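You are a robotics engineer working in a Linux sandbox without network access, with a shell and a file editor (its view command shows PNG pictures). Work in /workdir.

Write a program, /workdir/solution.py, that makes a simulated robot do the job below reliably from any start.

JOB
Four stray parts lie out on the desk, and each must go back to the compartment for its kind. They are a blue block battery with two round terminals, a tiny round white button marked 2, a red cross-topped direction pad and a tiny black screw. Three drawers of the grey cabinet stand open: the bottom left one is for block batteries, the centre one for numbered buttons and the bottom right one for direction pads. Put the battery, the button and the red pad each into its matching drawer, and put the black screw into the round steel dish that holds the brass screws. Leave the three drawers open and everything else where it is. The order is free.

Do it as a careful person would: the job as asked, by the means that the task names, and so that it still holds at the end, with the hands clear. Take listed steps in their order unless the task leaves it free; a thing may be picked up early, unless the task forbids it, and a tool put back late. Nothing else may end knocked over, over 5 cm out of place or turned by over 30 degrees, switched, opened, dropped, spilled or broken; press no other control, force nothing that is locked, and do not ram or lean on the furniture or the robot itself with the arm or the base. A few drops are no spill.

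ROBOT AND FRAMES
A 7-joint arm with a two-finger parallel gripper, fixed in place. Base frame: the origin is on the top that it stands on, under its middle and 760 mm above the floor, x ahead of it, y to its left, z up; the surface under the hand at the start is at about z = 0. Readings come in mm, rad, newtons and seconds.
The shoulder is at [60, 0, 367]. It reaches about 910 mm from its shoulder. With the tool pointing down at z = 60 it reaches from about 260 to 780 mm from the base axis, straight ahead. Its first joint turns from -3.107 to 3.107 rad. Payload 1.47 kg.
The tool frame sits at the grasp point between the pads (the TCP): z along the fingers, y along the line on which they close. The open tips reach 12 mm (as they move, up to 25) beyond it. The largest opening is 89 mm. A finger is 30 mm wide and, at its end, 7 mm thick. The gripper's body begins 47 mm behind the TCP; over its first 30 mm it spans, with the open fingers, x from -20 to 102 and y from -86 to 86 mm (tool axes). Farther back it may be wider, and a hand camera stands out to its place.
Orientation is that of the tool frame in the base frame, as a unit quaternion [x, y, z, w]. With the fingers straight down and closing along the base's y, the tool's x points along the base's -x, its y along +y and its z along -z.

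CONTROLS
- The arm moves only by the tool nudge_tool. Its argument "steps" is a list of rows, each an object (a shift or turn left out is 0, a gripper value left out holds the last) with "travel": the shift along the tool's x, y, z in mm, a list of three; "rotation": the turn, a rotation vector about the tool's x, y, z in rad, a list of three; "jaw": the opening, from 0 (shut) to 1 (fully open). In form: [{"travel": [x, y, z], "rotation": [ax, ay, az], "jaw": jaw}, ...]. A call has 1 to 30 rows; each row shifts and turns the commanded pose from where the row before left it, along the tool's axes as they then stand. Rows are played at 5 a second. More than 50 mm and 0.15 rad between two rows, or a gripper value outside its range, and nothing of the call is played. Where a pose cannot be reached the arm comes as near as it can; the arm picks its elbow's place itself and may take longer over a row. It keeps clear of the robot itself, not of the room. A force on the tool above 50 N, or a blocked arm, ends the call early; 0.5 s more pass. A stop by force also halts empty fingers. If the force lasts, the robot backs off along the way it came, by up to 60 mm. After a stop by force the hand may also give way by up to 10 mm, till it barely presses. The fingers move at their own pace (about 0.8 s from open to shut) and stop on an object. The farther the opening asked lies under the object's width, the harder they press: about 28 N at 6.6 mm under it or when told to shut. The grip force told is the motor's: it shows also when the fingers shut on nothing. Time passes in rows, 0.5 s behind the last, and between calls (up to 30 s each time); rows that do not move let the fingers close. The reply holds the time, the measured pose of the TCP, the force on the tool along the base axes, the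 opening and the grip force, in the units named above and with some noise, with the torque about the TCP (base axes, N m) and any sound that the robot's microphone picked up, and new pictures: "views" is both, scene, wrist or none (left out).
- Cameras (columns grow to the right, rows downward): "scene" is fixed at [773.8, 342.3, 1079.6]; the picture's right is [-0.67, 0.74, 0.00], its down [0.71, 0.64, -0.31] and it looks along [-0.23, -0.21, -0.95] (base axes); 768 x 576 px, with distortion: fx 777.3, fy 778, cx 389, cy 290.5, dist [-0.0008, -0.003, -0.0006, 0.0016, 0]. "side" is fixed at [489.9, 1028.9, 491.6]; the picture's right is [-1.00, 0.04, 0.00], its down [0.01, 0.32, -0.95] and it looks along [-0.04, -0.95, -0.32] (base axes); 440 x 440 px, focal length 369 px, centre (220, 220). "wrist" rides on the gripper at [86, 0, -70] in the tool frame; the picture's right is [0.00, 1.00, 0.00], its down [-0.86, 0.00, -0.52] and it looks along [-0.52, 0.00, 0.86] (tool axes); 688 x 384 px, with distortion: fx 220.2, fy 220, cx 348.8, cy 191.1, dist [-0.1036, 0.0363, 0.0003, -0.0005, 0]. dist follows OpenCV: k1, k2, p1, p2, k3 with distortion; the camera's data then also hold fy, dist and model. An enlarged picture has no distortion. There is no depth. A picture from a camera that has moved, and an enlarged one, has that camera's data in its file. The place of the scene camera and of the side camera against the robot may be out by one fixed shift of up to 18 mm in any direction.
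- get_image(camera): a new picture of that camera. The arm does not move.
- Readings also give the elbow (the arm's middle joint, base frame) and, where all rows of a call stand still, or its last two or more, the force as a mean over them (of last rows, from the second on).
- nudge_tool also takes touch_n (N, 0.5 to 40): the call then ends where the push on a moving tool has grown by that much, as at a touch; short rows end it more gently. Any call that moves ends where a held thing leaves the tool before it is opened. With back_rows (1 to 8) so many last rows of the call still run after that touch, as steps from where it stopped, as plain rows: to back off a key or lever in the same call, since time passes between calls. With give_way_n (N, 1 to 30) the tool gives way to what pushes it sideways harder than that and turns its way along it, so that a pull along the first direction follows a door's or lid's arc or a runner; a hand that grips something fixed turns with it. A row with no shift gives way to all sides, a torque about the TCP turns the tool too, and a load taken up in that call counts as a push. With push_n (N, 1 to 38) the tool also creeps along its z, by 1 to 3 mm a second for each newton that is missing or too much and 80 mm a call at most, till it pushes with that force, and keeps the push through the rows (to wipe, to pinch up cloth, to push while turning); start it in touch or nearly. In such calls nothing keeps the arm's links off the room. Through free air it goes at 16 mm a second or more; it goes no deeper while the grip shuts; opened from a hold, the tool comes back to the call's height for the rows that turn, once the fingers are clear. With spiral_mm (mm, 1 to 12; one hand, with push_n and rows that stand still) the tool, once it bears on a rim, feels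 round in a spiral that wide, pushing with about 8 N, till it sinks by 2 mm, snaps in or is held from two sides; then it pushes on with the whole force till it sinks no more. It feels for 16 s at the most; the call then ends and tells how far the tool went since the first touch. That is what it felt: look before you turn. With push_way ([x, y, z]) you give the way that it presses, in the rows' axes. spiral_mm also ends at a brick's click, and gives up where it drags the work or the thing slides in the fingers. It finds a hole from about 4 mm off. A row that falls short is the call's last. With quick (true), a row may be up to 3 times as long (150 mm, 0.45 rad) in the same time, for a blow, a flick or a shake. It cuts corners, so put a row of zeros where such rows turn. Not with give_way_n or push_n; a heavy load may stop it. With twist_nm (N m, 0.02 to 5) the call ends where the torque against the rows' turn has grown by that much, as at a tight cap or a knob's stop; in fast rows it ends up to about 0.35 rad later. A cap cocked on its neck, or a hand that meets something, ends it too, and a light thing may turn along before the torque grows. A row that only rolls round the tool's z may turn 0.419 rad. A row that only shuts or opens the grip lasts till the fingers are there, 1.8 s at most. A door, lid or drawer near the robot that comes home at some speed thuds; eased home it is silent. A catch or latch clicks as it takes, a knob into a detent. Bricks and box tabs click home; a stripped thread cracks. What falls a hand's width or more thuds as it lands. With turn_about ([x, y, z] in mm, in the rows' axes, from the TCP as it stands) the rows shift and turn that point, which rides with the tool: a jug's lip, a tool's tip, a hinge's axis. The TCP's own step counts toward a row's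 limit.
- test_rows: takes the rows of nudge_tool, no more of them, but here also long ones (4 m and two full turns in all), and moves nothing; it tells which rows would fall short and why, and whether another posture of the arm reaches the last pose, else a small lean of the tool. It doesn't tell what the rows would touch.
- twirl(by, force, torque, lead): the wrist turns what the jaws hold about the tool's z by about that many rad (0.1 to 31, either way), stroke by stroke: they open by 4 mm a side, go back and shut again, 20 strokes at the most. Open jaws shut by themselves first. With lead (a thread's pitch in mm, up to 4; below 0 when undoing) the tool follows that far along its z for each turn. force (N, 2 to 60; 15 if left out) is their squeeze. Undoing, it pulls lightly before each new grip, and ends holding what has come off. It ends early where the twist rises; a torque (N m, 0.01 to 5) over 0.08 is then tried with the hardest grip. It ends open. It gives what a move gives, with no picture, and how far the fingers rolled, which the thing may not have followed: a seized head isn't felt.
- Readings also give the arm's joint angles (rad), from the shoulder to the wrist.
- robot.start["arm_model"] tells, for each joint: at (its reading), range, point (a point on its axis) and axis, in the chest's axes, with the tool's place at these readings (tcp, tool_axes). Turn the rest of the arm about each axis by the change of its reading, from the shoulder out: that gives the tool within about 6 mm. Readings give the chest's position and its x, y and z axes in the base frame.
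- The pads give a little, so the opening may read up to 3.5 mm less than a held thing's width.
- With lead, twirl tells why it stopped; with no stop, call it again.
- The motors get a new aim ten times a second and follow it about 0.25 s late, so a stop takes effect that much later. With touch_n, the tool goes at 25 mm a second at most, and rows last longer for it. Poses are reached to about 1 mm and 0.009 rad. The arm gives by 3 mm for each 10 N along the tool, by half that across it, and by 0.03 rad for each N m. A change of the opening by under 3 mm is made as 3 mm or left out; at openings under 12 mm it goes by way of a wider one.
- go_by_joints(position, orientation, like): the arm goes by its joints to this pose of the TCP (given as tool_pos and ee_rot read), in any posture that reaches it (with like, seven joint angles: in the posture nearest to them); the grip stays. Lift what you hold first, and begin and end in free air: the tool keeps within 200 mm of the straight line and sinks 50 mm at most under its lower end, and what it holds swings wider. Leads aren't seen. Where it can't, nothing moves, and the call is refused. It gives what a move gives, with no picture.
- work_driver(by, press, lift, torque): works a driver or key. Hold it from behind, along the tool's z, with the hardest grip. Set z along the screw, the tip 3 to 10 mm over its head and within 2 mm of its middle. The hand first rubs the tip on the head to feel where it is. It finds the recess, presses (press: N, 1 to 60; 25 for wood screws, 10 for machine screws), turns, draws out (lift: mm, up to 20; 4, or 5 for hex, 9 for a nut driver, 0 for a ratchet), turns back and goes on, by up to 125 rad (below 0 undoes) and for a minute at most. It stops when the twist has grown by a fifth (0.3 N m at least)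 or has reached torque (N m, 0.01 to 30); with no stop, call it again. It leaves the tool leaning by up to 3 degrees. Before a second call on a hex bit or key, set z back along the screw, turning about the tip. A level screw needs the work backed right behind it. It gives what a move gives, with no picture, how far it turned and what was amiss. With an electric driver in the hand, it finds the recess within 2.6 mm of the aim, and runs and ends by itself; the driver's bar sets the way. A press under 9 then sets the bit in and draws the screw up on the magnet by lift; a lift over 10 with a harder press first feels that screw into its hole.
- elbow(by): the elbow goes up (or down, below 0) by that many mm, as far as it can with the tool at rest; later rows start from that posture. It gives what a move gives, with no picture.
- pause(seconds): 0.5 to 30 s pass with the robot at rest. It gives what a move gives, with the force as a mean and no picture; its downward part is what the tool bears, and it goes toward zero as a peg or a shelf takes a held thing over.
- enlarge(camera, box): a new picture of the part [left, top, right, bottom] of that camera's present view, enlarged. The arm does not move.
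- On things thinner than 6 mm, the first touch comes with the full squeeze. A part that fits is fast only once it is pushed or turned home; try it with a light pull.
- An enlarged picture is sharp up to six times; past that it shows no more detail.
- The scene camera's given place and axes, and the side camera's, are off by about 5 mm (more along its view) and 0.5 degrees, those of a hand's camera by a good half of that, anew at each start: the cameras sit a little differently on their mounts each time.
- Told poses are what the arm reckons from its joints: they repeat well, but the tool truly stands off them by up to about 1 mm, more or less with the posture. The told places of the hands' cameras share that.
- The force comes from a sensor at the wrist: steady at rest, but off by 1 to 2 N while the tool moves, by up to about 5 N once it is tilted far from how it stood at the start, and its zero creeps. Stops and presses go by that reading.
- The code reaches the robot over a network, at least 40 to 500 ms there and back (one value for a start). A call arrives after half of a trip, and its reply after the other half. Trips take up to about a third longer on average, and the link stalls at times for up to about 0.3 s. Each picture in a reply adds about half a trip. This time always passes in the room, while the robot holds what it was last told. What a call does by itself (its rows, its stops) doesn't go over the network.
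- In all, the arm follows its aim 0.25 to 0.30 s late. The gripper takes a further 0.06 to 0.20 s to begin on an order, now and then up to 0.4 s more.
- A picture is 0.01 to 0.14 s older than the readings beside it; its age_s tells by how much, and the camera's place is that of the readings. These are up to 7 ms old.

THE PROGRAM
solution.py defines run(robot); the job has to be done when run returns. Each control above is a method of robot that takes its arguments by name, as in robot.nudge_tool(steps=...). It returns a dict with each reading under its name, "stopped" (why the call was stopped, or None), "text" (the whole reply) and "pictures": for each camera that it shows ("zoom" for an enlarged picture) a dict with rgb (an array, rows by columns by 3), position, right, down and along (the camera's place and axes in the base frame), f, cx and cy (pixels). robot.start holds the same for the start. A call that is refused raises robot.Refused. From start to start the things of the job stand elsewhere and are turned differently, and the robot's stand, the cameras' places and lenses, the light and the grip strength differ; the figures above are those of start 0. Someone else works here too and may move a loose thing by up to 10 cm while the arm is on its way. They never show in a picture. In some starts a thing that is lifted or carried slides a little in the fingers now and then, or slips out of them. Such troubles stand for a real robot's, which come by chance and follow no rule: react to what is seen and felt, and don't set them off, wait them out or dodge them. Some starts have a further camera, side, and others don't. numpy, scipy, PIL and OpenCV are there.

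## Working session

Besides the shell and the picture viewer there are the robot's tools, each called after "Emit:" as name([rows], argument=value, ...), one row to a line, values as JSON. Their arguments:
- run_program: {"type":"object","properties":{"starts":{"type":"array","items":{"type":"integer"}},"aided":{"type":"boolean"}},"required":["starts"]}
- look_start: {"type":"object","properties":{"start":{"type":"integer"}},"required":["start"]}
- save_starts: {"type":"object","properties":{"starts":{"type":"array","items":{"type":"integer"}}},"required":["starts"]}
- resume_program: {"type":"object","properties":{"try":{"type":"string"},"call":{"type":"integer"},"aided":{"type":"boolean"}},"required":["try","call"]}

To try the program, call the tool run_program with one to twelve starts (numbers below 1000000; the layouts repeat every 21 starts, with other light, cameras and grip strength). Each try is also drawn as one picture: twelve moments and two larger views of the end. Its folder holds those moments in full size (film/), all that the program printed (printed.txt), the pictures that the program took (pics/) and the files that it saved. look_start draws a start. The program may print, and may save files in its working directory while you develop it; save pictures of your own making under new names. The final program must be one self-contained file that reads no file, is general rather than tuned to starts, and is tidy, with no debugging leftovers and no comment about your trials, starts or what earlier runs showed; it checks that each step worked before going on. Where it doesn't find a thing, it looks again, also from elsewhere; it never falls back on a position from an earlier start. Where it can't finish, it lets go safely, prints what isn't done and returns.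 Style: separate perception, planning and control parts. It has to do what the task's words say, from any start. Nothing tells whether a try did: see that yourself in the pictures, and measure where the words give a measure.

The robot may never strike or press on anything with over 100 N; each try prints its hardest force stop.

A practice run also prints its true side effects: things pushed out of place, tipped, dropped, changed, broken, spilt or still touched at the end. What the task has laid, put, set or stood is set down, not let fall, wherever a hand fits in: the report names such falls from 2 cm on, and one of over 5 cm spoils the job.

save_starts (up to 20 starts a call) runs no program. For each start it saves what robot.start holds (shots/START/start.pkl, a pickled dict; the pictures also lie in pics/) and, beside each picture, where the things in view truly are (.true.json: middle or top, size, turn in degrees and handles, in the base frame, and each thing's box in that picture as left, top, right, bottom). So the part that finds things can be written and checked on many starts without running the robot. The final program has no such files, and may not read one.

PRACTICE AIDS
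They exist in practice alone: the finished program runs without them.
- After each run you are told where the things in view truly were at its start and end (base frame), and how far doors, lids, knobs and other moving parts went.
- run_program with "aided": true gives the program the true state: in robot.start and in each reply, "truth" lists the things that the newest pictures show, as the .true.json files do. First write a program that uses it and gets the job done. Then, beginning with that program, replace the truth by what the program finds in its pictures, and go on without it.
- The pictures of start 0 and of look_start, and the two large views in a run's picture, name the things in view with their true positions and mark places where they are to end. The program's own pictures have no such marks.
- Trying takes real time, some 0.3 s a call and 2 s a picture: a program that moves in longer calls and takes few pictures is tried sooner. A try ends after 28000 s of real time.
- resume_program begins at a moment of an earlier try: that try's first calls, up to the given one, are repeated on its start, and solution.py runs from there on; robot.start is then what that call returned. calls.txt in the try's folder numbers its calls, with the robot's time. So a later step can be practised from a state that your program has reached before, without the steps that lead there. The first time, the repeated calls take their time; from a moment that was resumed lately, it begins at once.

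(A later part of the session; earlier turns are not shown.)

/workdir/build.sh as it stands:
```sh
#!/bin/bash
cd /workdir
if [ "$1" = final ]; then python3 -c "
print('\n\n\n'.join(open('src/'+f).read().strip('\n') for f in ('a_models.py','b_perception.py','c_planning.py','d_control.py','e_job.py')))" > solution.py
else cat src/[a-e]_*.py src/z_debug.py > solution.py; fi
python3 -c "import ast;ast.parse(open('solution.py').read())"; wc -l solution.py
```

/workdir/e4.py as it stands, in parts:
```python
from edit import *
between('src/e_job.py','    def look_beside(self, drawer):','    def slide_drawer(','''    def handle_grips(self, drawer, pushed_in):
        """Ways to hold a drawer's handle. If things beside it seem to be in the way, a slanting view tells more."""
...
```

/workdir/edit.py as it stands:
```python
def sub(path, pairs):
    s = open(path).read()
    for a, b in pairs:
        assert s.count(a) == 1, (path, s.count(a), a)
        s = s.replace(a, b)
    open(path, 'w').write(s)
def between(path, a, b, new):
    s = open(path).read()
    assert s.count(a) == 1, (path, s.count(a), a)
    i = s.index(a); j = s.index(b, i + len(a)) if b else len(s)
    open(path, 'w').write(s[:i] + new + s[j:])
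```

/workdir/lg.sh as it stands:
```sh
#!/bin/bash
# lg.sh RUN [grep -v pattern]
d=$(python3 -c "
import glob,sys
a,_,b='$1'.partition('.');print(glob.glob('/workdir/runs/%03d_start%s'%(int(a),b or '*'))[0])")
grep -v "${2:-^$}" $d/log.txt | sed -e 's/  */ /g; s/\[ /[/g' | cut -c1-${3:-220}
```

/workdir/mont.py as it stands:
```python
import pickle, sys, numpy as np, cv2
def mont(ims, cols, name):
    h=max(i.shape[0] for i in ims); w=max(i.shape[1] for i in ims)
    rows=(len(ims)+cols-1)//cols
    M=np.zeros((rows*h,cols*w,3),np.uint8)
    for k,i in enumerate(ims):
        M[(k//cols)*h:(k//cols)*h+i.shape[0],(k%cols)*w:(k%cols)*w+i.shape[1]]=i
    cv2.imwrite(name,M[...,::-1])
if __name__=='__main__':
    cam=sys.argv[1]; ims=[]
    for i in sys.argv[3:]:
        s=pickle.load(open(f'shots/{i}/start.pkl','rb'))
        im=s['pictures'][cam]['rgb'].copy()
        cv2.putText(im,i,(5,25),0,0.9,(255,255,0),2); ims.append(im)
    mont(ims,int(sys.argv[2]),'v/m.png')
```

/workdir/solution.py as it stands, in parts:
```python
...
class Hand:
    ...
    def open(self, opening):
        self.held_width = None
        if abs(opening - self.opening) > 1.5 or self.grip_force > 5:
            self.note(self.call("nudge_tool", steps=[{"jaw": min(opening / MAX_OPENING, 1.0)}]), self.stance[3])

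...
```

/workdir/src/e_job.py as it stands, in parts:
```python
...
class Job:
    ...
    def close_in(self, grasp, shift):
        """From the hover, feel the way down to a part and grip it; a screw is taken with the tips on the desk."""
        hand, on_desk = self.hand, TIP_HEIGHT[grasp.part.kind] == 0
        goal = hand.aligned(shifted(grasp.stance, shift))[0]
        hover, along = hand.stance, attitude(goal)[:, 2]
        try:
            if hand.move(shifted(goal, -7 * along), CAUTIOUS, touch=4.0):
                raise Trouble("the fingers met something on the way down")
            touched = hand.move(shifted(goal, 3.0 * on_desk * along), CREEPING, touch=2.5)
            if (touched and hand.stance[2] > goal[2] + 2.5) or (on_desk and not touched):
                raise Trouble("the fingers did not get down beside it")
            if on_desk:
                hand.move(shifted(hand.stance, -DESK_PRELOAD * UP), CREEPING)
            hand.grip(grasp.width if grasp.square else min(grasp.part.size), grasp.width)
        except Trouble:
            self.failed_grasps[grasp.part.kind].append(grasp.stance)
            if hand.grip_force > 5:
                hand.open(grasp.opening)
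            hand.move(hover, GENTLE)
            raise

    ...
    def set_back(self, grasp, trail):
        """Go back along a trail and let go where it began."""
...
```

```bash
cd /workdir && ./lg.sh 21.5 | sed -n '/#81 /,/LOOK 20/p' | cut -c1-200; ./lg.sh 21.5 | grep -m2 'plan_transfer \[' | tail -1; python3 lib.py 21.5 17 20; grep -n "plan_transfer \[" runs/021_start5/log.txt | sed -n 2p
```

```text
 #81 nudge 6 2.5 [237. -25. 62.9] w 33.5 F [0.1 -0.1 -0.2] q [0.5 0.8 0.1 1.8 -2.1 0.5 -0.6] 
 #82 nudge 1 [237.1 -24.9 62.8] w 17.6 F [0.2 -0.4 0.3] q [0.5 0.8 0.1 1.8 -2.1 0.5 -0.6] 
 #83 nudge 5 [237.1 -25.2 94.3] w 17.6 F [0. -0.1 -0.2] q [0.5 0.8 0.1 1.8 -2. 0.5 -0.7] 
 #84 nudge 18 [113.9 -102.5 157.9] w 17.6 F [0. -0.4 -0.4] q [0.5 1.2 0.1 0.9 -1.2 1.1 -1.3] 
 #85 nudge 9 3.5 [62.3 -102.6 158.7] w 17.6 F [0. -0.2 -0.6] q [0.5 1.3 0.1 0.8 -1.2 1.1 -1.4] 
 #86 nudge 11 3.5 [63. -102.7 98.3] w 17.6 F [0. -0.4 0. ] q [0.5 1.4 0.1 0.6 -1.2 1.1 -1.4] 
 #87 nudge 16 2.5 [63.5 -101.7 84.5] w 17.6 F [0.4 -0.3 -0.4] q [0.5 1.5 0.1 0.6 -1.2 1.1 -1.4] stopped in row 15: the force on the tool changed by as much as was asked; the commanded po 
 #88 nudge 6 [62.9 -101.8 87.3] w 17.6 F [0.6 -0.6 -0.5] q [0.5 1.5 0.1 0.6 -1.2 1.1 -1.4] 
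 #89 nudge 1 [62.9 -101.8 87.1] w 24.6 F [0.6 -0.6 0. ] q [0.5 1.5 0.1 0.6 -1.2 1.1 -1.4] 
 #90 nudge 3 [63.2 -102.7 97.6] w 24.6 F [0.1 -0.6 0.2] q [0.5 1.5 0.1 0.6 -1.2 1.1 -1.4] 
 #91 nudge 6 [62.3 -103. 159.1] w 24.6 F [0.4 -0.6 0. ] q [0.5 1.3 0.1 0.8 -1.2 1.1 -1.4] 
 #92 nudge 6 [113.1 -101.7 156.4] w 24.6 F [0.3 -0.3 0. ] q [0.5 1.2 0.1 0.9 -1.2 1.1 -1.3] 
 #93 nudge 5 [142.2 -100.4 177.9] w 24.6 F [0.6 -0.3 -0.1] q [0.6 1.1 0.1 1. -1.2 1.1 -1.3] 
 #94 nudge 1 [141.9 -100.4 177.7] w 88.9 F [0.5 -0.4 -0.2] q [0.6 1.1 0.1 1. -1.2 1.1 -1.3] 
 #96 nudge 4 [170.2 -99. 197.8] w 88.9 F [0.2 -0.1 0.1] q [0.6 1. 0.1 1.1 -1.2 1.2 -1.3] 
 #97 nudge 21 [155.4 9.3 197.8] w 88.9 F [0.1 -0.5 0.1] q [0.3 1. 0.3 0.9 -0.5 1.5 -0.8] 
 #98 nudge 21 [64.9 -46.7 194.1] w 88.9 F [0.1 -0.1 -0.2] q [0.1 1. 0.3 1. -0.3 1. 0.1] 
LOOK 20 has_arrived f 399 eye [36. -111. 280.] [19. -2. 9.]
 plan_transfer [Rel(b11 o0 w 18 gtilt -50 gcost 16 at [53. -101. 59.] [5. 3. -54.] drop 38 h 23 sink 15 cost 49), Route([[340, 221, 390], [273, 11, 116], [273, 11, 104]]), Route([[238, -23, 62], [238, -23, 94], [113, -10
94:   plan_transfer [Rel(b11 o0 w 18 gtilt -50 gcost 16 at [  53. -101.   59.] [  5.   3. -54.] drop 38 h 23 sink 15 cost 49), Route([[340, 221, 390], [273, 11, 116], [273, 11, 104]]), Route([[238, -23, 62], [238, -23, 94], [113, -103, 158], [63, -103, 158], [63, -103, 98]])] 8.9s
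```

View /workdir/v/m.png

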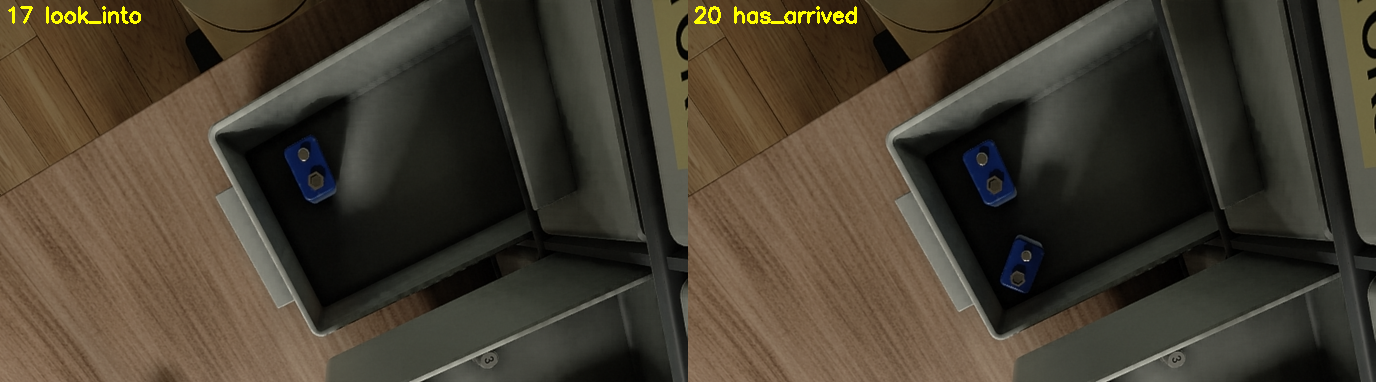

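```bash
cd /workdir && ./build.sh && python3 -c "import ast;ast.parse(open('solution.py').read())"
```

```text
2116 solution.py
```

Emit:
run_program(starts=[58,6,7,8,9,10])

```text
start 58: the program ran to its end; ended at 544 s after 211 calls; force stops 0; side effects: none; picture: runs/022_start58/film.png
truly, at the start (base frame, mm): block battery middle [258.0, 455.0, 24.0], turned 55.0 degrees; bottom left spares cabinet drawer inside top [472.0, 401.0, 12.0], turned -90.0 degrees; face button middle [203.0, 104.0, 5.0], turned -158.0 degrees; middle middle spares cabinet drawer inside top [472.0, 285.0, 89.0], turned -90.0 degrees; red direction pad middle [254.0, 115.0, 4.0], turned 170.0 degrees; bottom right spares cabinet drawer inside top [472.0, 169.0, 12.0], turned -90.0 degrees; screw dish middle [114.0, -232.0, 12.0], turned -15.0 degrees
truly, at the end (base frame, mm): block battery middle [434.0, 377.0, 36.0], turned -89.0 degrees; face button middle [479.0, 284.0, 94.0], turned -58.0 degrees; middle middle spares cabinet drawer inside top [472.0, 285.0, 89.0], turned -90.0 degrees; red direction pad middle [456.0, 188.0, 17.0], turned 116.0 degrees; bottom right spares cabinet drawer inside top [472.0, 169.0, 12.0], turned -90.0 degrees; small screw middle [115.0, -233.0, 16.0], turned 13.0 degrees; screw dish middle [114.0, -232.0, 12.0], turned -15.0 degrees; brass screw middle [125.0, -248.0, 16.0], turned 169.0 degrees; brass screw middle [109.0, -242.0, 16.0], turned -81.0 degrees; brass screw middle [120.0, -220.0, 16.0], turned 39.0 degrees; brass screw middle [103.0, -218.0, 16.0], turned -31.0 degrees; grey-faced rumble motor middle [288.0, -332.0, 12.0], turned -86.0 degrees; pouch battery middle [297.0, -305.0, 13.0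], turned -62.0 degrees; right motor lead middle [301.0, -346.0, 32.0]; black precision screwdriver middle [247.0, -387.0, 9.0], turned 161.0 degrees; right motor plug middle [309.0, -345.0, 35.0], turned -107.0 degrees
truly, parts that move: middle middle spares cabinet drawer slides from 0 (shut) to 125 (open) mm: 120 at the start, 120 to 120 on the way, 120 at the end; bottom left spares cabinet drawer slides from 0 (shut) to 125 (open) mm: 120 at the start, 120 to 120 on the way, 120 at the end; top right spares cabinet drawer slides from 0 (shut) to 125 (open) mm: 0 at the start, 0 to 0 on the way, 0 at the end; top middle spares cabinet drawer slides from 0 (shut) to 125 (open) mm: 0 at the start, 0 to 0 on the way, 0 at the end; middle right spares cabinet drawer slides from 0 (shut) to 125 (open) mm: 0 at the start, 0 to 0 on the way, 0 at the end; bottom right spares cabinet drawer slides from 0 (shut) to 125 (open) mm: 120 at the start, 120 to 120 on the way, 120 at the end; top left spares cabinet drawer slides from 0 (shut) to 125 (open) mm: 0 at the start, 0 to 0 on the way, 0 at the end; isopropyl alcohol spray trigger turns from 0 (shut) to 20 (open) degrees: -0 at the start, -0 to -0 on the way, -0 at the end
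battery: the part slipped out of the fingers
battery: put away
button: put away
pad: put away
screw: put away
all four parts are put away
cpu 82

start 6: the program ran to its end; ended at 361 s after 159 calls; force stops 0; side effects: none; picture: runs/022_start6/film.png
truly, at the start (base frame, mm): block battery middle [568.0, 275.0, 24.0], turned -129.0 degrees; bottom left spares cabinet drawer inside top [864.0, 198.0, 12.0], turned -135.0 degrees; face button middle [462.0, 267.0, 5.0], turned -27.0 degrees; middle middle spares cabinet drawer inside top [782.0, 116.0, 89.0], turned -135.0 degrees; red direction pad middle [525.0, 135.0, 4.0], turned -140.0 degrees; bottom right spares cabinet drawer inside top [700.0, 34.0, 12.0], turned -135.0 degrees; screw dish middle [421.0, 165.0, 12.0], turned 147.0 degrees
truly, at the end (base frame, mm): block battery middle [818.0, 232.0, 36.0], turned -149.0 degrees; bottom left spares cabinet drawer inside top [863.0, 199.0, 12.0], turned -135.0 degrees; face button middle [755.0, 145.0, 94.0], turned 58.0 degrees; middle middle spares cabinet drawer inside top [782.0, 116.0, 89.0], turned -135.0 degrees; red direction pad middle [689.0, 27.0, 16.0], turned 80.0 degrees; bottom right spares cabinet drawer inside top [700.0, 34.0, 12.0], turned -135.0 degrees; small screw middle [418.0, 164.0, 16.0], turned -69.0 degrees; screw dish middle [421.0, 165.0, 12.0], turned 147.0 degrees; brass screw middle [412.0, 156.0, 16.0], turned -159.0 degrees; brass screw middle [427.0, 149.0, 16.0], turned 131.0 degrees; brass screw middle [430.0, 173.0, 16.0], turned 81.0 degrees; brass screw middle [416.0, 184.0, 16.0], turned -29.0 degrees; white cell pack middle [511.0, 57.0, 5.0], turned -132.0 degrees; blue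 cell pack middle [544.0, 30.0, 5.0], turned -140.0 degrees; black cell pack middle [576.0, 4.0, 5.0], turned -129.0 degrees; black direction pad middle [688.0, 77.0, 16.0], turned -135.0 degrees
truly, parts that move: isopropyl alcohol spray trigger turns from 0 (shut) to 20 (open) degrees: -0 at the start, -0 to -0 on the way, -0 at the end; charge key slides from 0 (shut) to 2 (open) mm: -0 at the start, -0 to -0 on the way, -0 at the end; top right spares cabinet drawer slides from 0 (shut) to 125 (open) mm: 0 at the start, 0 to 0 on the way, 0 at the end; store key slides from 0 (shut) to 2 (open) mm: -0 at the start, -0 to -0 on the way, -0 at the end; bottom right spares cabinet drawer slides from 0 (shut) to 125 (open) mm: 120 at the start, 120 to 120 on the way, 120 at the end; middle middle spares cabinet drawer slides from 0 (shut) to 125 (open) mm: 120 at the start, 120 to 120 on the way, 120 at the end; bottom left spares cabinet drawer slides from 0 (shut) to 125 (open) mm: 120 at the start, 120 to 122.3 on the way, 122.3 at the end; left trigger turns from 0 (shut) to 18 (open) degrees: -0 at the start, -0 to -0 on the way, -0 at the end
battery: put away
button: put away
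pad: put away
screw: put away
all four parts are put away
cpu 53

start 7: the program ran to its end; ended at 615 s after 261 calls; force stops 0; side effects: block battery was let fall 2 cm into its place; picture: runs/022_start7/film.png
truly, at the start (base frame, mm): block battery middle [675.0, 339.0, 24.0], turned -19.0 degrees; bottom left spares cabinet drawer inside top [794.0, 198.0, 12.0], turned -135.0 degrees; face button middle [380.0, 178.0, 5.0], turned -121.0 degrees; middle middle spares cabinet drawer inside top [712.0, 116.0, 89.0], turned -135.0 degrees; red direction pad middle [496.0, 168.0, 4.0], turned 90.0 degrees; bottom right spares cabinet drawer inside top [630.0, 34.0, 12.0], turned -135.0 degrees; screw dish middle [221.0, 192.0, 12.0], turned 99.0 degrees; white cell pack middle [441.0, 57.0, 5.0], turned -132.0 degrees
truly, at the end (base frame, mm): block battery middle [809.0, 205.0, 36.0], turned -163.0 degrees; bottom left spares cabinet drawer inside top [794.0, 198.0, 12.0], turned -135.0 degrees; face button middle [678.0, 147.0, 94.0], turned -23.0 degrees; middle middle spares cabinet drawer inside top [712.0, 116.0, 89.0], turned -135.0 degrees; red direction pad middle [607.0, 52.0, 16.0], turned -129.0 degrees; bottom right spares cabinet drawer inside top [630.0, 34.0, 12.0], turned -135.0 degrees; small screw middle [224.0, 190.0, 18.0], turned 132.0 degrees; screw dish middle [221.0, 192.0, 12.0], turned 99.0 degrees; brass screw middle [232.0, 191.0, 16.0], turned 33.0 degrees; brass screw middle [208.0, 192.0, 16.0], turned 153.0 degrees; brass screw middle [231.0, 208.0, 16.0], turned -77.0 degrees; brass screw middle [213.0, 176.0, 16.0], turned 83.0 degrees; white cell pack middle [441.0, 57.0, 5.0], turned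 -132.0 degrees; blue cell pack middle [473.0, 31.0, 5.0], turned -140.0 degrees; repair card middle [361.0, 460.0, 0.0], turned -135.0 degrees; blue pry tool middle [291.0, -121.0, 4.0], turned -128.0 degrees
truly, parts that move: top right spares cabinet drawer slides from 0 (shut) to 125 (open) mm: 0 at the start, 0 to 0 on the way, 0 at the end; bottom right spares cabinet drawer slides from 0 (shut) to 125 (open) mm: 120 at the start, 120 to 120 on the way, 120 at the end; middle middle spares cabinet drawer slides from 0 (shut) to 125 (open) mm: 120 at the start, 120 to 120 on the way, 120 at the end; isopropyl alcohol spray trigger turns from 0 (shut) to 20 (open) degrees: -0 at the start, -0 to -0 on the way, -0 at the end; bottom left spares cabinet drawer slides from 0 (shut) to 125 (open) mm: 120 at the start, 119.7 to 120 on the way, 119.7 at the end; top left spares cabinet drawer slides from 0 (shut) to 125 (open) mm: 0 at the start, 0 to 0 on the way, 0 at the end; charge key slides from 0 (shut) to 2 (open) mm: -0 at the start, -0 to -0 on the way, -0 at the end; left trigger turns from 0 (shut) to 18 (open) degrees: -0 at the start, -0 to -0 on the way, -0 at the end
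battery: the part slipped out of the fingers
battery: it cannot be carried straight from where it lies
battery: the fingers closed to 0.0 mm instead of 45 mm
battery: put away
button: put away
pad: the part slipped out of the fingers
pad: put away
screw: the arm did not get where it was sent
screw: put away
all four parts are put away
cpu 106

start 8: the program ran to its end; ended at 355 s after 164 calls; force stops 0; side effects: none; picture: runs/022_start8/film.png
truly, at the start (base frame, mm): block battery middle [577.0, 324.0, 24.0], turned 171.0 degrees; bottom left spares cabinet drawer inside top [829.0, 162.0, 12.0], turned -135.0 degrees; face button middle [443.0, 231.0, 5.0], turned -11.0 degrees; red direction pad middle [493.0, 124.0, 4.0], turned -51.0 degrees; screw dish middle [372.0, 112.0, 12.0], turned -49.0 degrees; repair card middle [396.0, 424.0, 0.0], turned -135.0 degrees
truly, at the end (base frame, mm): block battery middle [848.0, 171.0, 36.0], turned 138.0 degrees; red direction pad middle [670.0, 0.0, 16.0], turned 104.0 degrees; small screw middle [370.0, 115.0, 16.0], turned 74.0 degrees; screw dish middle [372.0, 112.0, 12.0], turned -49.0 degrees; brass screw middle [362.0, 107.0, 16.0], turned -115.0 degrees; brass screw middle [372.0, 93.0, 16.0], turned 135.0 degrees; brass screw middle [371.0, 129.0, 16.0], turned -65.0 degrees; brass screw middle [384.0, 119.0, 16.0], turned 5.0 degrees; white cell pack middle [476.0, 22.0, 5.0], turned -132.0 degrees; blue cell pack middle [508.0, -5.0, 5.0], turned -140.0 degrees; black cell pack middle [541.0, -32.0, 5.0], turned -129.0 degrees; blue pry tool middle [326.0, -156.0, 4.0], turned -128.0 degrees; bottom right spares cabinet drawer middle [664.0, 0.0, 30.0], slid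 to 120.0 (shut 0.0, open 125.0); repair card middle [396.0, 424.0, 0.0], turned -135.0 degrees; charge key middle [516.0, -185.0, 27.0], slid to -0.0 (shut 0.0, open 2.0); silver-faced rumble motor middle [233.0, -207.0, 12.0], turned -139.0 degrees
truly, parts that move: top right spares cabinet drawer slides from 0 (shut) to 125 (open) mm: 0 at the start, 0 to 0 on the way, 0 at the end; bottom right spares cabinet drawer slides from 0 (shut) to 125 (open) mm: 120 at the start, 120 to 120 on the way, 120 at the end; middle middle spares cabinet drawer slides from 0 (shut) to 125 (open) mm: 120 at the start, 120 to 120 on the way, 120 at the end; isopropyl alcohol spray trigger turns from 0 (shut) to 20 (open) degrees: -0 at the start, -0 to -0 on the way, -0 at the end; charge key slides from 0 (shut) to 2 (open) mm: -0 at the start, -0 to -0 on the way, -0 at the end; store key slides from 0 (shut) to 2 (open) mm: -0 at the start, -0 to -0 on the way, -0 at the end; middle right spares cabinet drawer slides from 0 (shut) to 125 (open) mm: 0 at the start, 0 to 0 on the way, 0 at the end; bottom left spares cabinet drawer slides from 0 (shut) to 125 (open) mm: 120 at the start, 119.6 to 120 on the way, 119.6 at the end
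battery: put away
button: put away
pad: put away
screw: put away
all four parts are put away
cpu 51

start 9: the program ran to its end; ended at 506 s after 228 calls; force stops 0; side effects: none; picture: runs/022_start9/film.png
truly, at the start (base frame, mm): block battery middle [564.0, 316.0, 24.0], turned -14.0 degrees; face button middle [455.0, 244.0, 5.0], turned 14.0 degrees; middle middle spares cabinet drawer inside top [747.0, 80.0, 89.0], turned -135.0 degrees; red direction pad middle [511.0, 108.0, 4.0], turned 135.0 degrees; bottom right spares cabinet drawer inside top [665.0, -2.0, 12.0], turned -135.0 degrees; screw dish middle [351.0, 80.0, 12.0], turned 43.0 degrees; white cell pack middle [476.0, 22.0, 5.0], turned -132.0 degrees; blue cell pack middle [508.0, -5.0, 5.0], turned -140.0 degrees
truly, at the end (base frame, mm): block battery middle [847.0, 167.0, 36.0], turned -42.0 degrees; face button middle [727.0, 100.0, 94.0], turned 80.0 degrees; red direction pad middle [665.0, -3.0, 16.0], turned -57.0 degrees; small screw middle [351.0, 74.0, 16.0], turned 10.0 degrees; screw dish middle [351.0, 80.0, 12.0], turned 43.0 degrees; brass screw middle [357.0, 70.0, 16.0], turned -23.0 degrees; brass screw middle [344.0, 91.0, 16.0], turned 97.0 degrees; brass screw middle [334.0, 79.0, 16.0], turned 27.0 degrees; brass screw middle [371.0, 81.0, 16.0], turned -133.0 degrees; white cell pack middle [476.0, 22.0, 5.0], turned -132.0 degrees; blue cell pack middle [508.0, -5.0, 5.0], turned -140.0 degrees; black cell pack middle [541.0, -32.0, 5.0], turned -129.0 degrees; blue pry tool middle [326.0, -156.0, 4.0], turned -128.0 degrees; charge key middle [516.0, -185.0, 27.0], slid to -0.0 (shut 0.0, open 2.0); silver-faced rumble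 motor middle [233.0, -207.0, 12.0], turned -139.0 degrees; bottom right spares cabinet drawer middle [664.0, 0.0, 30.0], slid to 120.0 (shut 0.0, open 125.0)
truly, parts that move: top right spares cabinet drawer slides from 0 (shut) to 125 (open) mm: 0 at the start, 0 to 0 on the way, 0 at the end; isopropyl alcohol spray trigger turns from 0 (shut) to 20 (open) degrees: -0 at the start, -0 to -0 on the way, -0 at the end; bottom right spares cabinet drawer slides from 0 (shut) to 125 (open) mm: 120 at the start, 120 to 120 on the way, 120 at the end; charge key slides from 0 (shut) to 2 (open) mm: -0 at the start, -0 to -0 on the way, -0 at the end; middle middle spares cabinet drawer slides from 0 (shut) to 125 (open) mm: 120 at the start, 120 to 120 on the way, 120 at the end; store key slides from 0 (shut) to 2 (open) mm: -0 at the start, -0 to -0 on the way, -0 at the end; bottom left spares cabinet drawer slides from 0 (shut) to 125 (open) mm: 120 at the start, 119.9 to 120 on the way, 119.9 at the end; top left spares cabinet drawer slides from 0 (shut) to 125 (open) mm: 0 at the start, 0 to 0 on the way, 0 at the end
battery: put away
button: put away
pad: the fingers closed to 0.0 mm instead of 25 mm
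pad: put away
screw: the part slipped out of the fingers
screw: put away
all four parts are put away
cpu 71

start 10: the program ran to its end; ended at 336 s after 151 calls; force stops 0; side effects: none; picture: runs/022_start10/film.png
truly, at the start (base frame, mm): block battery middle [637.0, 327.0, 24.0], turned 162.0 degrees; face button middle [414.0, 293.0, 5.0], turned -1.0 degrees; red direction pad middle [450.0, 144.0, 4.0], turned -175.0 degrees; screw dish middle [286.0, 283.0, 12.0], turned 39.0 degrees; repair card middle [361.0, 460.0, 0.0], turned -135.0 degrees
truly, at the end (base frame, mm): block battery middle [747.0, 200.0, 36.0], turned -114.0 degrees; face button middle [687.0, 146.0, 94.0], turned 93.0 degrees; red direction pad middle [625.0, 45.0, 16.0], turned -59.0 degrees; small screw middle [293.0, 276.0, 16.0], turned -19.0 degrees; screw dish middle [286.0, 283.0, 12.0], turned 39.0 degrees; brass screw middle [290.0, 273.0, 16.0], turned -27.0 degrees; brass screw middle [305.0, 283.0, 16.0], turned -137.0 degrees; brass screw middle [268.0, 283.0, 16.0], turned 23.0 degrees; brass screw middle [279.0, 295.0, 16.0], turned 93.0 degrees; repair card middle [361.0, 460.0, 0.0], turned -135.0 degrees; white cell pack middle [441.0, 57.0, 5.0], turned -132.0 degrees; blue cell pack middle [473.0, 30.0, 5.0], turned -140.0 degrees; open ink pad middle [530.0, 488.0, 6.0], turned -135.0 degrees; rubber stamp middle [474.0, 573.0, 39.0], turned -135.0 degrees; black cell pack middle [506.0, 4.0, 5.0], turned -129.0 degrees; blue pry tool middle [291.0, -121.0, 4.0], turned -128.0 degrees
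truly, parts that move: middle middle spares cabinet drawer slides from 0 (shut) to 125 (open) mm: 120 at the start, 120 to 120 on the way, 120 at the end; bottom right spares cabinet drawer slides from 0 (shut) to 125 (open) mm: 120 at the start, 120 to 120 on the way, 120 at the end; top right spares cabinet drawer slides from 0 (shut) to 125 (open) mm: 0 at the start, 0 to 0 on the way, 0 at the end; isopropyl alcohol spray trigger turns from 0 (shut) to 20 (open) degrees: -0 at the start, -0 to -0 on the way, -0 at the end; charge key slides from 0 (shut) to 2 (open) mm: -0 at the start, -0 to -0 on the way, -0 at the end; middle right spares cabinet drawer slides from 0 (shut) to 125 (open) mm: 0 at the start, 0 to 0 on the way, 0 at the end; store key slides from 0 (shut) to 2 (open) mm: -0 at the start, -0 to -0 on the way, -0 at the end; top middle spares cabinet drawer slides from 0 (shut) to 125 (open) mm: 0 at the start, 0 to 0 on the way, 0 at the end
battery: put away
button: put away
pad: put away
screw: put away
all four parts are put away
cpu 52
```

```bash
cd /workdir && ./lg.sh 22.9 '^    #' | sed -n '/button: put/,/pad: put/p' | cut -c1-150; echo; ./lg.sh 22.7 | sed -n '/front_view\|LOOK 1[0-9] look_into/,$p' | sed -n '1,/battery: put/p' | cut -c1-250 | grep -v '^ *#.* nudge [0-9]* \[.*[0-9]\] $' | head -70
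```

```text
PRINT button: put away
LOOK 18 look_into f 359 eye [31. 119. 268.] [2. -0. 12.]
 measure_push -1.00 0.2s
 fit_cabinet [Cab([746.3 79. ] 135.00), 0.76] 0.4s
LOOK 19 inspect f 595 eye [183. 154. 200.] [-3. 0. 4.]
 find_parts [Part(pad [509.1 106.3] yaw 95 h 8 q 1.00)] 0.0s
 plan_transfer [Rel(b19 o0 w 25 gtilt 0 gcost 0 at [1. 113. 41.] [36. 8. -24.] drop 25 h 17 sink 13 cost 19), Route([[245, 205, 119], [193, 159, 146],
LOOK 20 look_again f 769 eye [150. 71. 166.] [21. -0. -0.]
 find_parts [Part(pad [509.1 105.9] yaw 43 h 8 q 1.00)] 0.0s
 look_again Part(pad [509.1 105.9] yaw 43 h 8 q 1.00) 0.1s
PRINT pad: the fingers closed to 0.0 mm instead of 25 mm
 straighten None 0.7s
LOOK 21 look_into f 382 eye [26. 121. 265.] [24. 0. 10.]
 measure_push -1.00 0.1s
 fit_cabinet [Cab([746.3 79. ] 135.00), 0.77] 0.3s
LOOK 22 inspect f 467 eye [188. 152. 197.] [-43. -0. 5.]
LOOK 23 inspect f 303 eye [188. 152. 197.] [-43. -0. 5.]
 find_parts [Part(pad [464.7 164.5] yaw 101 h 8 q 1.00)] 0.0s
LOOK 24 inspect f 510 eye [263. 143. 198.] [-45. -0. 3.]
 find_parts [Part(pad [464.8 164.5] yaw 77 h 8 q 1.00)] 0.0s
 plan_transfer [Rel(b19 o0 w 25 gtilt 0 gcost 0 at [1. 113. 41.] [36. 8. -24.] drop 25 h 17 sink 8 cost 19), Route([[347, 141, 118], [315, 139, 103], 
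LOOK 25 look_again f 949 eye [200. 77. 167.] [3. 0. 0.]
 find_parts [Part(pad [464.8 163.5] yaw 149 h 8 q 1.00)] 0.0s
 look_again Part(pad [464.8 163.5] yaw 149 h 8 q 1.00) 0.1s
LOOK 26 has_arrived f 384 eye [26. 121. 265.] [24. 0. 10.]
 measure_push -1.00 0.1s
 newcomer_area 548.44 0.0s
PRINT pad: put away

LOOK 10 look_into f 417 eye [34. -119. 267.] [309. 7. 10.]
 measure_push 1.00 0.1s
 fit_cabinet [Cab([711.1 118.2] 135.33), 0.75] 0.3s
LOOK 11 inspect f 463 eye [183. -136. 216.] [318. -0. 2.]
 find_parts [Part(battery [673.5 341.9] yaw 161 h 45 q 1.00)] 0.2s
 plan_transfer [Rel(b11 o0 w 26 gtilt 10 gcost 7 at [32. -93. 54.] [-91. -4. 6.] drop 33 h 18 sink 9 cost 21), Route([[266, -130, 141], [184, -110, 180], [178, -121, 125]]), Route([[183, -131, 61], [183, -131, 93], [96, 
LOOK 12 look_again f 639 eye [212. -188. 211.] [431. 0. 10.]
 find_parts [Part(battery [672.3 341.9] yaw 161 h 45 q 1.00)] 0.2s
 look_again Part(battery [672.3 341.9] yaw 161 h 45 q 1.00) 0.3s
 #43 nudge 10 4.0 [183.4 -130.2 68.6] w 42.0 F [0.8 0.5 0.2] q [0.3 1.1 0.2 1.2 -0.1 0.7 -0.8] 
 #44 nudge 8 2.5 [183.6 -129.8 60.9] w 42.0 F [0.3 0.5 0.1] q [0.3 1.1 0.2 1.2 -0.1 0.7 -0.8] 
 #46 nudge 5 [183.9 -130.5 93. ] w 0.0 F [0.1 0.6 -0.1] q [0.3 1. 0.2 1.2 -0.1 0.8 -0.8] stopped in row 5: the held thing left the tool; the commanded pose is now the measured one 
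PRINT battery: the part slipped out of the fingers
LOOK 13 has_arrived f 417 eye [35. -120. 268.] [309. 7. 10.]
 measure_push 0.00 0.1s
 newcomer_area 0.00 0.0s
 #53 nudge 7 [101.9 -101.8 194.7] w 88.8 F [-0.3 0.1 -1. ] q [0.6 1. -0.3 1. 0.1 1.1 1. ] 
LOOK 14 look_into f 422 eye [27. -115. 277.] [323. -1. 8.]
 measure_push -1.00 0.1s
 fit_cabinet [Cab([710.5 118.7] 135.10), 0.75] 0.3s
LOOK 15 look_over f 450 eye [185. -132. 339.] [317. 1. 16.]
 find_parts [Part(battery [706.6 339.5] yaw 116 h 18 q 1.00)] 0.1s
 find_parts [Part(screw [707.9 222.2] yaw 48 h 4 q 0.25)] 0.1s
 find_dishes [[0.54, [838.3 399.8 24. ]]] 0.4s
LOOK 16 inspect f 455 eye [159. -156. 196.] [358. -1. 5.]
 find_parts [Part(battery [705.1 340.6] yaw 116 h 18 q 1.00)] 0.2s
 plan_transfer None 2.2s
PRINT battery: it cannot be carried straight from where it lies
LOOK 17 inspect f 468 eye [164. -157. 198.] [361. -0. 4.]
 find_parts [Part(battery [705.4 340.2] yaw 116 h 18 q 1.00)] 0.2s
 plan_transfer [Rel(b19 o0 w 45 gtilt 15 gcost 1 at [210. -0. 9.] [-30. 0. 15.] drop 0 h 0 sink 4 cost 16), Route([[219, -97, 120], [166, -135, 103], [166, -135, 91]]), Route([[161, -151, 29], [164, -142, 62], [208, 1, 6
 #67 nudge 3 [167.1 -134.6 90.8] w 60.8 F [0.2 1.2 -0.5] q [0.5 1. -0. 1.4 -0. 0.5 0. ] 
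LOOK 18 look_again f 417 eye [147. -198. 183.] [386. -0. 15.]
 find_parts [Part(battery [705.6 340.3] yaw 116 h 18 q 1.00)] 0.1s
 look_again Part(battery [705.6 340.3] yaw 116 h 18 q 1.00) 0.2s
 #69 nudge 10 4.0 [160.2 -149.8 34.8] w 60.8 F [0.3 1. 0.4] q [0.5 1.2 -0. 1.2 -0. 0.5 0. ] 
 #70 nudge 7 2.5 [161. -150.7 29.4] w 60.8 F [-0.4 1.4 -0.4] q [0.5 1.2 -0. 1.2 -0. 0.5 0. ] 
 #71 nudge 1 [160.7 -150.9 28.9] w 0.0 F [0.1 1.3 -0.4] q [0.5 1.2 -0. 1.2 -0. 0.5 0. ] 
 #72 nudge 1 [160.8 -150.7 29. ] w 61.6 F [0.1 1.3 -0.5] q [0.5 1.2 -0. 1.2 -0. 0.5 0. ] 
PRINT battery: the fingers closed to 0.0 mm instead of 45 mm
 #79 go_by 0 [316.8 167.6 389.9] w 88.4 F [-0.1 -0.2 -0.1] q [0.5 -0.3 0.1 2.2 0. 1.3 -0. ] 
 straighten None 0.7s
LOOK 19 look_into f 419 eye [33. -116. 276.] [-37. 0. 9.]
 measure_push -1.00 0.1s
 fit_cabinet [Cab([710.5 119. ] 135.11), 0.75] 0.4s
 #84 nudge 8 [228.9 -116.9 122.5] w 88.4 F [-0.3 0.1 -0.5] q [0.6 0.9 -0. 1.2 -0.1 0.9 1. ] 
LOOK 20 inspect f 416 eye [158. -154. 201.] [-19. -1. 5.]
 find_parts [Part(battery [656.8 357.4] yaw 117 h 18 q 1.00)] 0.1s
 plan_transfer [Rel(b19 o-24 w 26 gtilt 25 gcost 13 at [-17. -128. 56.] [-3. -3. -61.] drop 36 h 21 sink 4 cost 38), Route([[229, -117, 122], [208, -114, 102], [153, -114, 90]]), Route([[179, -122, 31], [179, -122, 76], 
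 #87 nudge 1 [228.3 -116.7 122.6] w 41.6 F [-0.4 -0.1 -0.5] q [0.6 0.9 -0. 1.2 -0.1 0.9 1. ] 
LOOK 21 look_again f 403 eye [203. -129. 191.] [117. -0. 25.]
 find_parts [Part(battery [657.5 353.8] yaw 117 h 18 q 1.00)] 0.1s
 look_again Part(battery [657.5 353.8] yaw 117 h 18 q 1.00) 0.2s
 #92 nudge 10 4.0 [174.9 -119.6 37.9] w 41.6 F [0.4 0.6 0.4] q [0.1 1.4 0.7 0.8 -0.3 1.1 -1.6] 
 #93 nudge 8 2.5 [176.6 -121.6 31.3] w 41.6 F [0.5 0.8 0.6] q [0.1 1.4 0.7 0.8 -0.3 1.1 -1.6] 
 #97 nudge 20 [109.3 -139. 154.2] w 26.4 F [-1.4 -0.1 -3.1] q [0.7 1.2 0. 0.9 -1.2 1.3 -1. ] 
 #98 nudge 17 3.5 [10.1 -138.6 153.1] w 26.4 F [-1.7 0.3 -3.2] q [0.5 1.3 -0. 0.7 -1.2 1.2 -1.2] 
 #99 nudge 2 3.5 [8.8 -137.9 141.1] w 26.4 F [-1.9 0.3 -3. ] q [0.5 1.4 -0. 0.7 -1.2 1.2 -1.2] 
 #100 nudge 10 3.5 [4.2 -128. 87.2] w 26.4 F [-2. 0.2 -2.9] q [0.5 1.5 -0.1 0.6 -1.2 1.1 -1.1] 
 #101 nudge 5 2.5 [3.9 -128.1 81.5] w 26.4 F [-1.7 0.3 -3. ] q [0.5 1.5 -0. 0.5 -1.2 1.1 -1.2] 
 #106 nudge 9 [110. -138.1 154.2] w 32.4 F [-1.5 0.1 -2.2] q [0.7 1.2 0. 0.9 -1.2 1.3 -1. ] 
 #107 nudge 1 [109.7 -138.1 153.9] w 88.8 F [-1.5 0.1 -2.2] q [0.7 1.2 0. 0.9 -1.2 1.3 -1. ] 
LOOK 22 has_arrived f 419 eye [34. -117. 277.] [-37. 0. 9.]
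 measure_push 0.00 0.1s
 newcomer_area 655.88 0.0s
PRINT battery: put away
```

```bash
cd /workdir && ./lg.sh 22.7 | sed -n '/pad: put/,$p' | cut -c1-330 | head -64
```

```text
PRINT pad: put away
 #202 nudge 18 [470.9 294.6 150.1] w 88.8 F [-0.2 -0.3 -0.1] q [0.7 -0.2 0.6 2.8 0. 0.7 2. ] 
LOOK 36 inspect_dish f 373 eye [399. 281. 236.] [-42. -6. 10.]
 measure_dish [0.78, [223.5 193.5 24. ]] 0.1s
 brass_area 57.25 0.0s
 #205 nudge 12 [212.5 301.9 124.6] w 88.8 F [-0.3 -0.4 0.5] q [0.2 -0.1 0. 2.8 -0. 0.5 1.3] 
LOOK 37 inspect f 642 eye [128. 319. 195.] [-61. -5. -0.]
 find_parts [Part(screw [393.5 -17.6] yaw 5 h 4 q 1.00)] 0.1s
 plan_transfer [Rel(b19 o0 w 4 gtilt 5 gcost 7 at [395. 292. 24.] [42. -0. 5.] drop 7 h 7 sink 3 cost 13), Route([[212, 302, 125], [124, 318, 103], [124, 318, 91]]), Route([[121, 314, 26], [121, 314, 58], [281, 314, 58],
 #208 nudge 1 [212.5 301.9 124.4] w 20.8 F [-0.4 -0.4 0.2] q [0.2 -0.1 0. 2.8 -0. 0.5 1.3] 
 #209 nudge 18 [124.5 317.8 101.8] w 20.4 F [-0.3 0.6 -0.3] q [-0.1 0.1 0. 2.8 0.1 0.2 -0.2] 
 #210 nudge 3 [124.5 317.9 91. ] w 20.8 F [-0.3 0.4 0.1] q [-0. 0.1 -0. 2.8 0.1 0.1 -0.2] 
LOOK 38 look_again f 1301 eye [75. 254. 170.] [5. -0. 5.]
 find_parts [Part(screw [393. -15.8] yaw 10 h 4 q 1.00)] 0.1s
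 look_again Part(screw [393. -15.8] yaw 10 h 4 q 1.00) 0.1s
 #212 nudge 10 4.0 [122.2 314.8 33. ] w 20.4 F [-0.1 0.4 0.4] q [-0.1 0.4 0. 2.7 0.1 -0.1 -0.2] 
 #213 nudge 11 2.5 [120.8 313.5 26.3] w 20.4 F [0.2 0.5 0.3] q [-0.1 0.4 0. 2.7 0.1 -0.1 -0.2] stopped in row 10: the force on the tool changed by as much as was asked; the commanded po 
 #214 nudge 6 [120.8 313.6 26.1] w 20.8 F [-1.1 0.4 5.9] q [-0.1 0.4 0. 2.7 0.1 -0.1 -0.2] 
 #215 nudge 1 [120.7 313.2 25.5] w 3.6 F [-0.3 1.8 4.4] q [-0.1 0.4 0. 2.7 0.1 -0.1 -0.2] 
 #216 nudge 5 [121.3 313.5 56.5] w 3.6 F [0. 0.6 0.2] q [-0.1 0.3 0. 2.8 0.1 -0. -0.2] 
 #217 nudge 13 [281. 313.1 56.6] w 3.6 F [0.2 0.2 0.3] q [0.4 0.2 0.1 3. 0.3 -0.2 0.1] 
 #218 nudge 22 [321.2 308.1 70.1] w 3.6 F [0.2 0.3 0.3] q [0.1 0.1 0.3 3.1 -0.3 -0.1 -0.4] 
 #219 nudge 22 [359. 301.4 84.1] w 3.6 F [0.4 -0.1 0.4] q [-1.1 0.4 1.3 2.9 -1.3 0.4 -0.6] 
 #220 nudge 22 [319.7 307.6 70.3] w 3.6 F [0.1 0.8 0.2] q [-0.8 0.3 1. 2.9 -1.5 0.2 0.5] 
 #221 nudge 22 [280.4 313.1 57.7] w 3.6 F [-0.1 0.6 0.1] q [-0.9 0.4 0.9 2.8 -1.7 0.3 1.6] 
 #222 nudge 13 [121.5 314.3 57.4] w 3.6 F [0.3 0.7 -0.1] q [-1.1 0.5 0.8 2.6 -1.3 0.3 0.9] 
 #223 nudge 6 3.0 [120.4 313.1 27.4] w 3.6 F [-0.2 0.4 0.6] q [-1. 0.6 0.7 2.5 -1.5 0.3 1. ] stopped in row 6: the force on the tool changed by as much as was asked; the commanded pos 
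 #224 nudge 1 [120.1 313.2 27.9] w 19.6 F [0.4 -1.1 1.8] q [-1. 0.6 0.7 2.5 -1.5 0.3 1. ] 
 #225 nudge 7 [123.6 317. 91.5] w 20.0 F [0.1 0.2 -0.3] q [-1.3 0.3 1. 2.7 -1. 0.3 0.6] 
PRINT screw: the arm did not get where it was sent
 #226 nudge 3 [123.5 317.2 103.7] w 20.0 F [-0.1 0.5 0.2] q [-1.4 0.3 1.1 2.7 -0.9 0.3 0.5] 
 #227 nudge 1 [123.6 316.8 103.7] w 88.8 F [-0.3 0.2 -0.3] q [-1.4 0.3 1.1 2.7 -0.9 0.3 0.5] 
 #229 nudge 5 [129.3 307.1 158.8] w 88.8 F [0. 0.7 -0.1] q [-1.9 0.4 1.8 2.7 -0.7 0.6 0.4] 
 #230 nudge 15 [314.8 167.3 390.7] w 88.8 F [0.1 0.2 0. ] q [-1.7 0.4 2.5 2.2 -0.3 1.3 0.8] 
 #231 go_by 0 [315.8 167.9 390.1] w 88.8 F [-0.1 0.4 0.2] q [0.5 -0.3 0.1 2.2 0. 1.3 -0. ] 
 straighten None 0.7s
 #233 nudge 21 [463.7 306.1 148. ] w 88.8 F [-0.7 -0.4 -0.2] q [0.4 -0.3 1. 2.8 0.1 0.7 1.8] 
LOOK 39 inspect_dish f 354 eye [398. 284. 236.] [-38. -8. 13.]
 measure_dish [0.77, [223. 193. 24.]] 0.1s
 brass_area 50.50 0.0s
 #236 nudge 14 [316. 168.3 390.2] w 88.8 F [0. 0.3 0.1] q [0.2 -0.4 0.4 2.2 0.1 1.3 1.2] 
 #237 go_by 0 [315.3 168.6 390.3] w 88.8 F [0.1 0.3 0.2] q [0.5 -0.3 0.1 2.2 0. 1.3 -0. ] 
 straighten None 0.8s
 #239 nudge 21 [215. 310.6 126.2] w 88.8 F [0. -0.1 0.5] q [0.1 -0.1 0.1 2.8 0. 0.5 1.1] 
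LOOK 40 inspect f 681 eye [126. 314. 193.] [-52. -6. -3.]
 find_parts [Part(screw [391.3 -15.9] yaw 11 h 4 q 1.00)] 0.1s
 plan_transfer [Rel(b19 o0 w 4 gtilt 0 gcost 1 at [395. 292. 24.] [-72. -0. -0.] drop 7 h 7 sink 3 cost 7), Route([[215, 311, 126], [128, 320, 102], [128, 320, 90]]), Route([[128, 320, 25], [128, 320, 60], [368, 320, 60]
 #242 nudge 1 [215. 310.4 126.3] w 20.4 F [0. 0. 0.5] q [0.1 -0.1 0.1 2.8 0. 0.5 1.1] 
 #243 nudge 17 [128.8 321.1 102.1] w 20.4 F [0.2 -0.2 -0.2] q [-0. 0.1 -0. 2.8 0. 0.3 -0.2] 
 #244 nudge 3 [128.2 320.3 90.4] w 20.4 F [0.4 0.3 0.3] q [-0. 0.1 -0. 2.7 0. 0.2 -0.2] 
LOOK 41 look_again f 1298 eye [81. 247. 162.] [11. -0. 0.]
 find_parts [Part(screw [390.7 -14.1] yaw 14 h 4 q 1.00)] 0.1s
 look_again Part(screw [390.7 -14.1] yaw 14 h 4 q 1.00) 0.1s
 #246 nudge 10 4.0 [129.2 319.6 30.9] w 20.4 F [-0.2 0.1 0.6] q [-0. 0.4 -0. 2.7 0. 0. -0.2] 
 #247 nudge 10 2.5 [128.7 319.3 25.1] w 20.4 F [0.2 0. 0.4] q [-0. 0.4 -0. 2.7 0. 0. -0.2] stopped in row 9: the force on the tool changed by as much as was asked; the commanded pos 
 #248 nudge 6 [128.7 319.4 25. ] w 20.4 F [-1.6 -0.3 6. ] q [-0. 0.4 -0. 2.7 0. 0. -0.2] 
 #249 nudge 1 [128.7 319.2 24.5] w 3.6 F [-1.2 1.3 6.1] q [-0. 0.4 0. 2.7 0. 0. -0.2] 
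 #250 nudge 5 [129. 320.1 57.7] w 3.6 F [0.1 0.5 0.2] q [-0. 0.3 -0. 2.7 0. 0.1 -0.2] 
 #251 nudge 18 [369.3 319.6 60.1] w 3.6 F [0.3 0.5 0. ] q [0.7 0.1 0.1 3.1 0.2 -0. 0.4] 
 #252 nudge 20 [394.6 293.3 96.9] w 3.6 F [0.1 0.9 0.2] q [0.9 -0.1 -0. 3. 0. 0.2 -0.2] 
LOOK 42 confirm_dish f 338 eye [424. 210. 168.] [63. -0. 0.]
 measure_dish [0.74, [219.5 193.5 24. ]] 0.1s
 #254 nudge 9 3.5 [395.4 291.8 46. ] w 3.6 F [0.1 0.2 0. ] q [0.8 0.2 0. 3. 0.1 -0.1 -0.3] 
 #255 nudge 4 2.5 [394.5 292.4 43.5] w 3.6 F [0.4 0.1 0.2] q [0.9 0.3 0. 3. 0.1 -0.1 -0.3] 
```

```bash
cd /workdir && python3 - <<'E'
from edit import *
sub('src/e_job.py',[
("""        except Trouble:
            self.set_back(grasp, trail)
""","""        except Trouble:
            self.failed_grasps[grasp.part.kind].append(grasp.stance)
            self.set_back(grasp, trail)
"""),
])
E
./build.sh
```

```text
2117 solution.py
```

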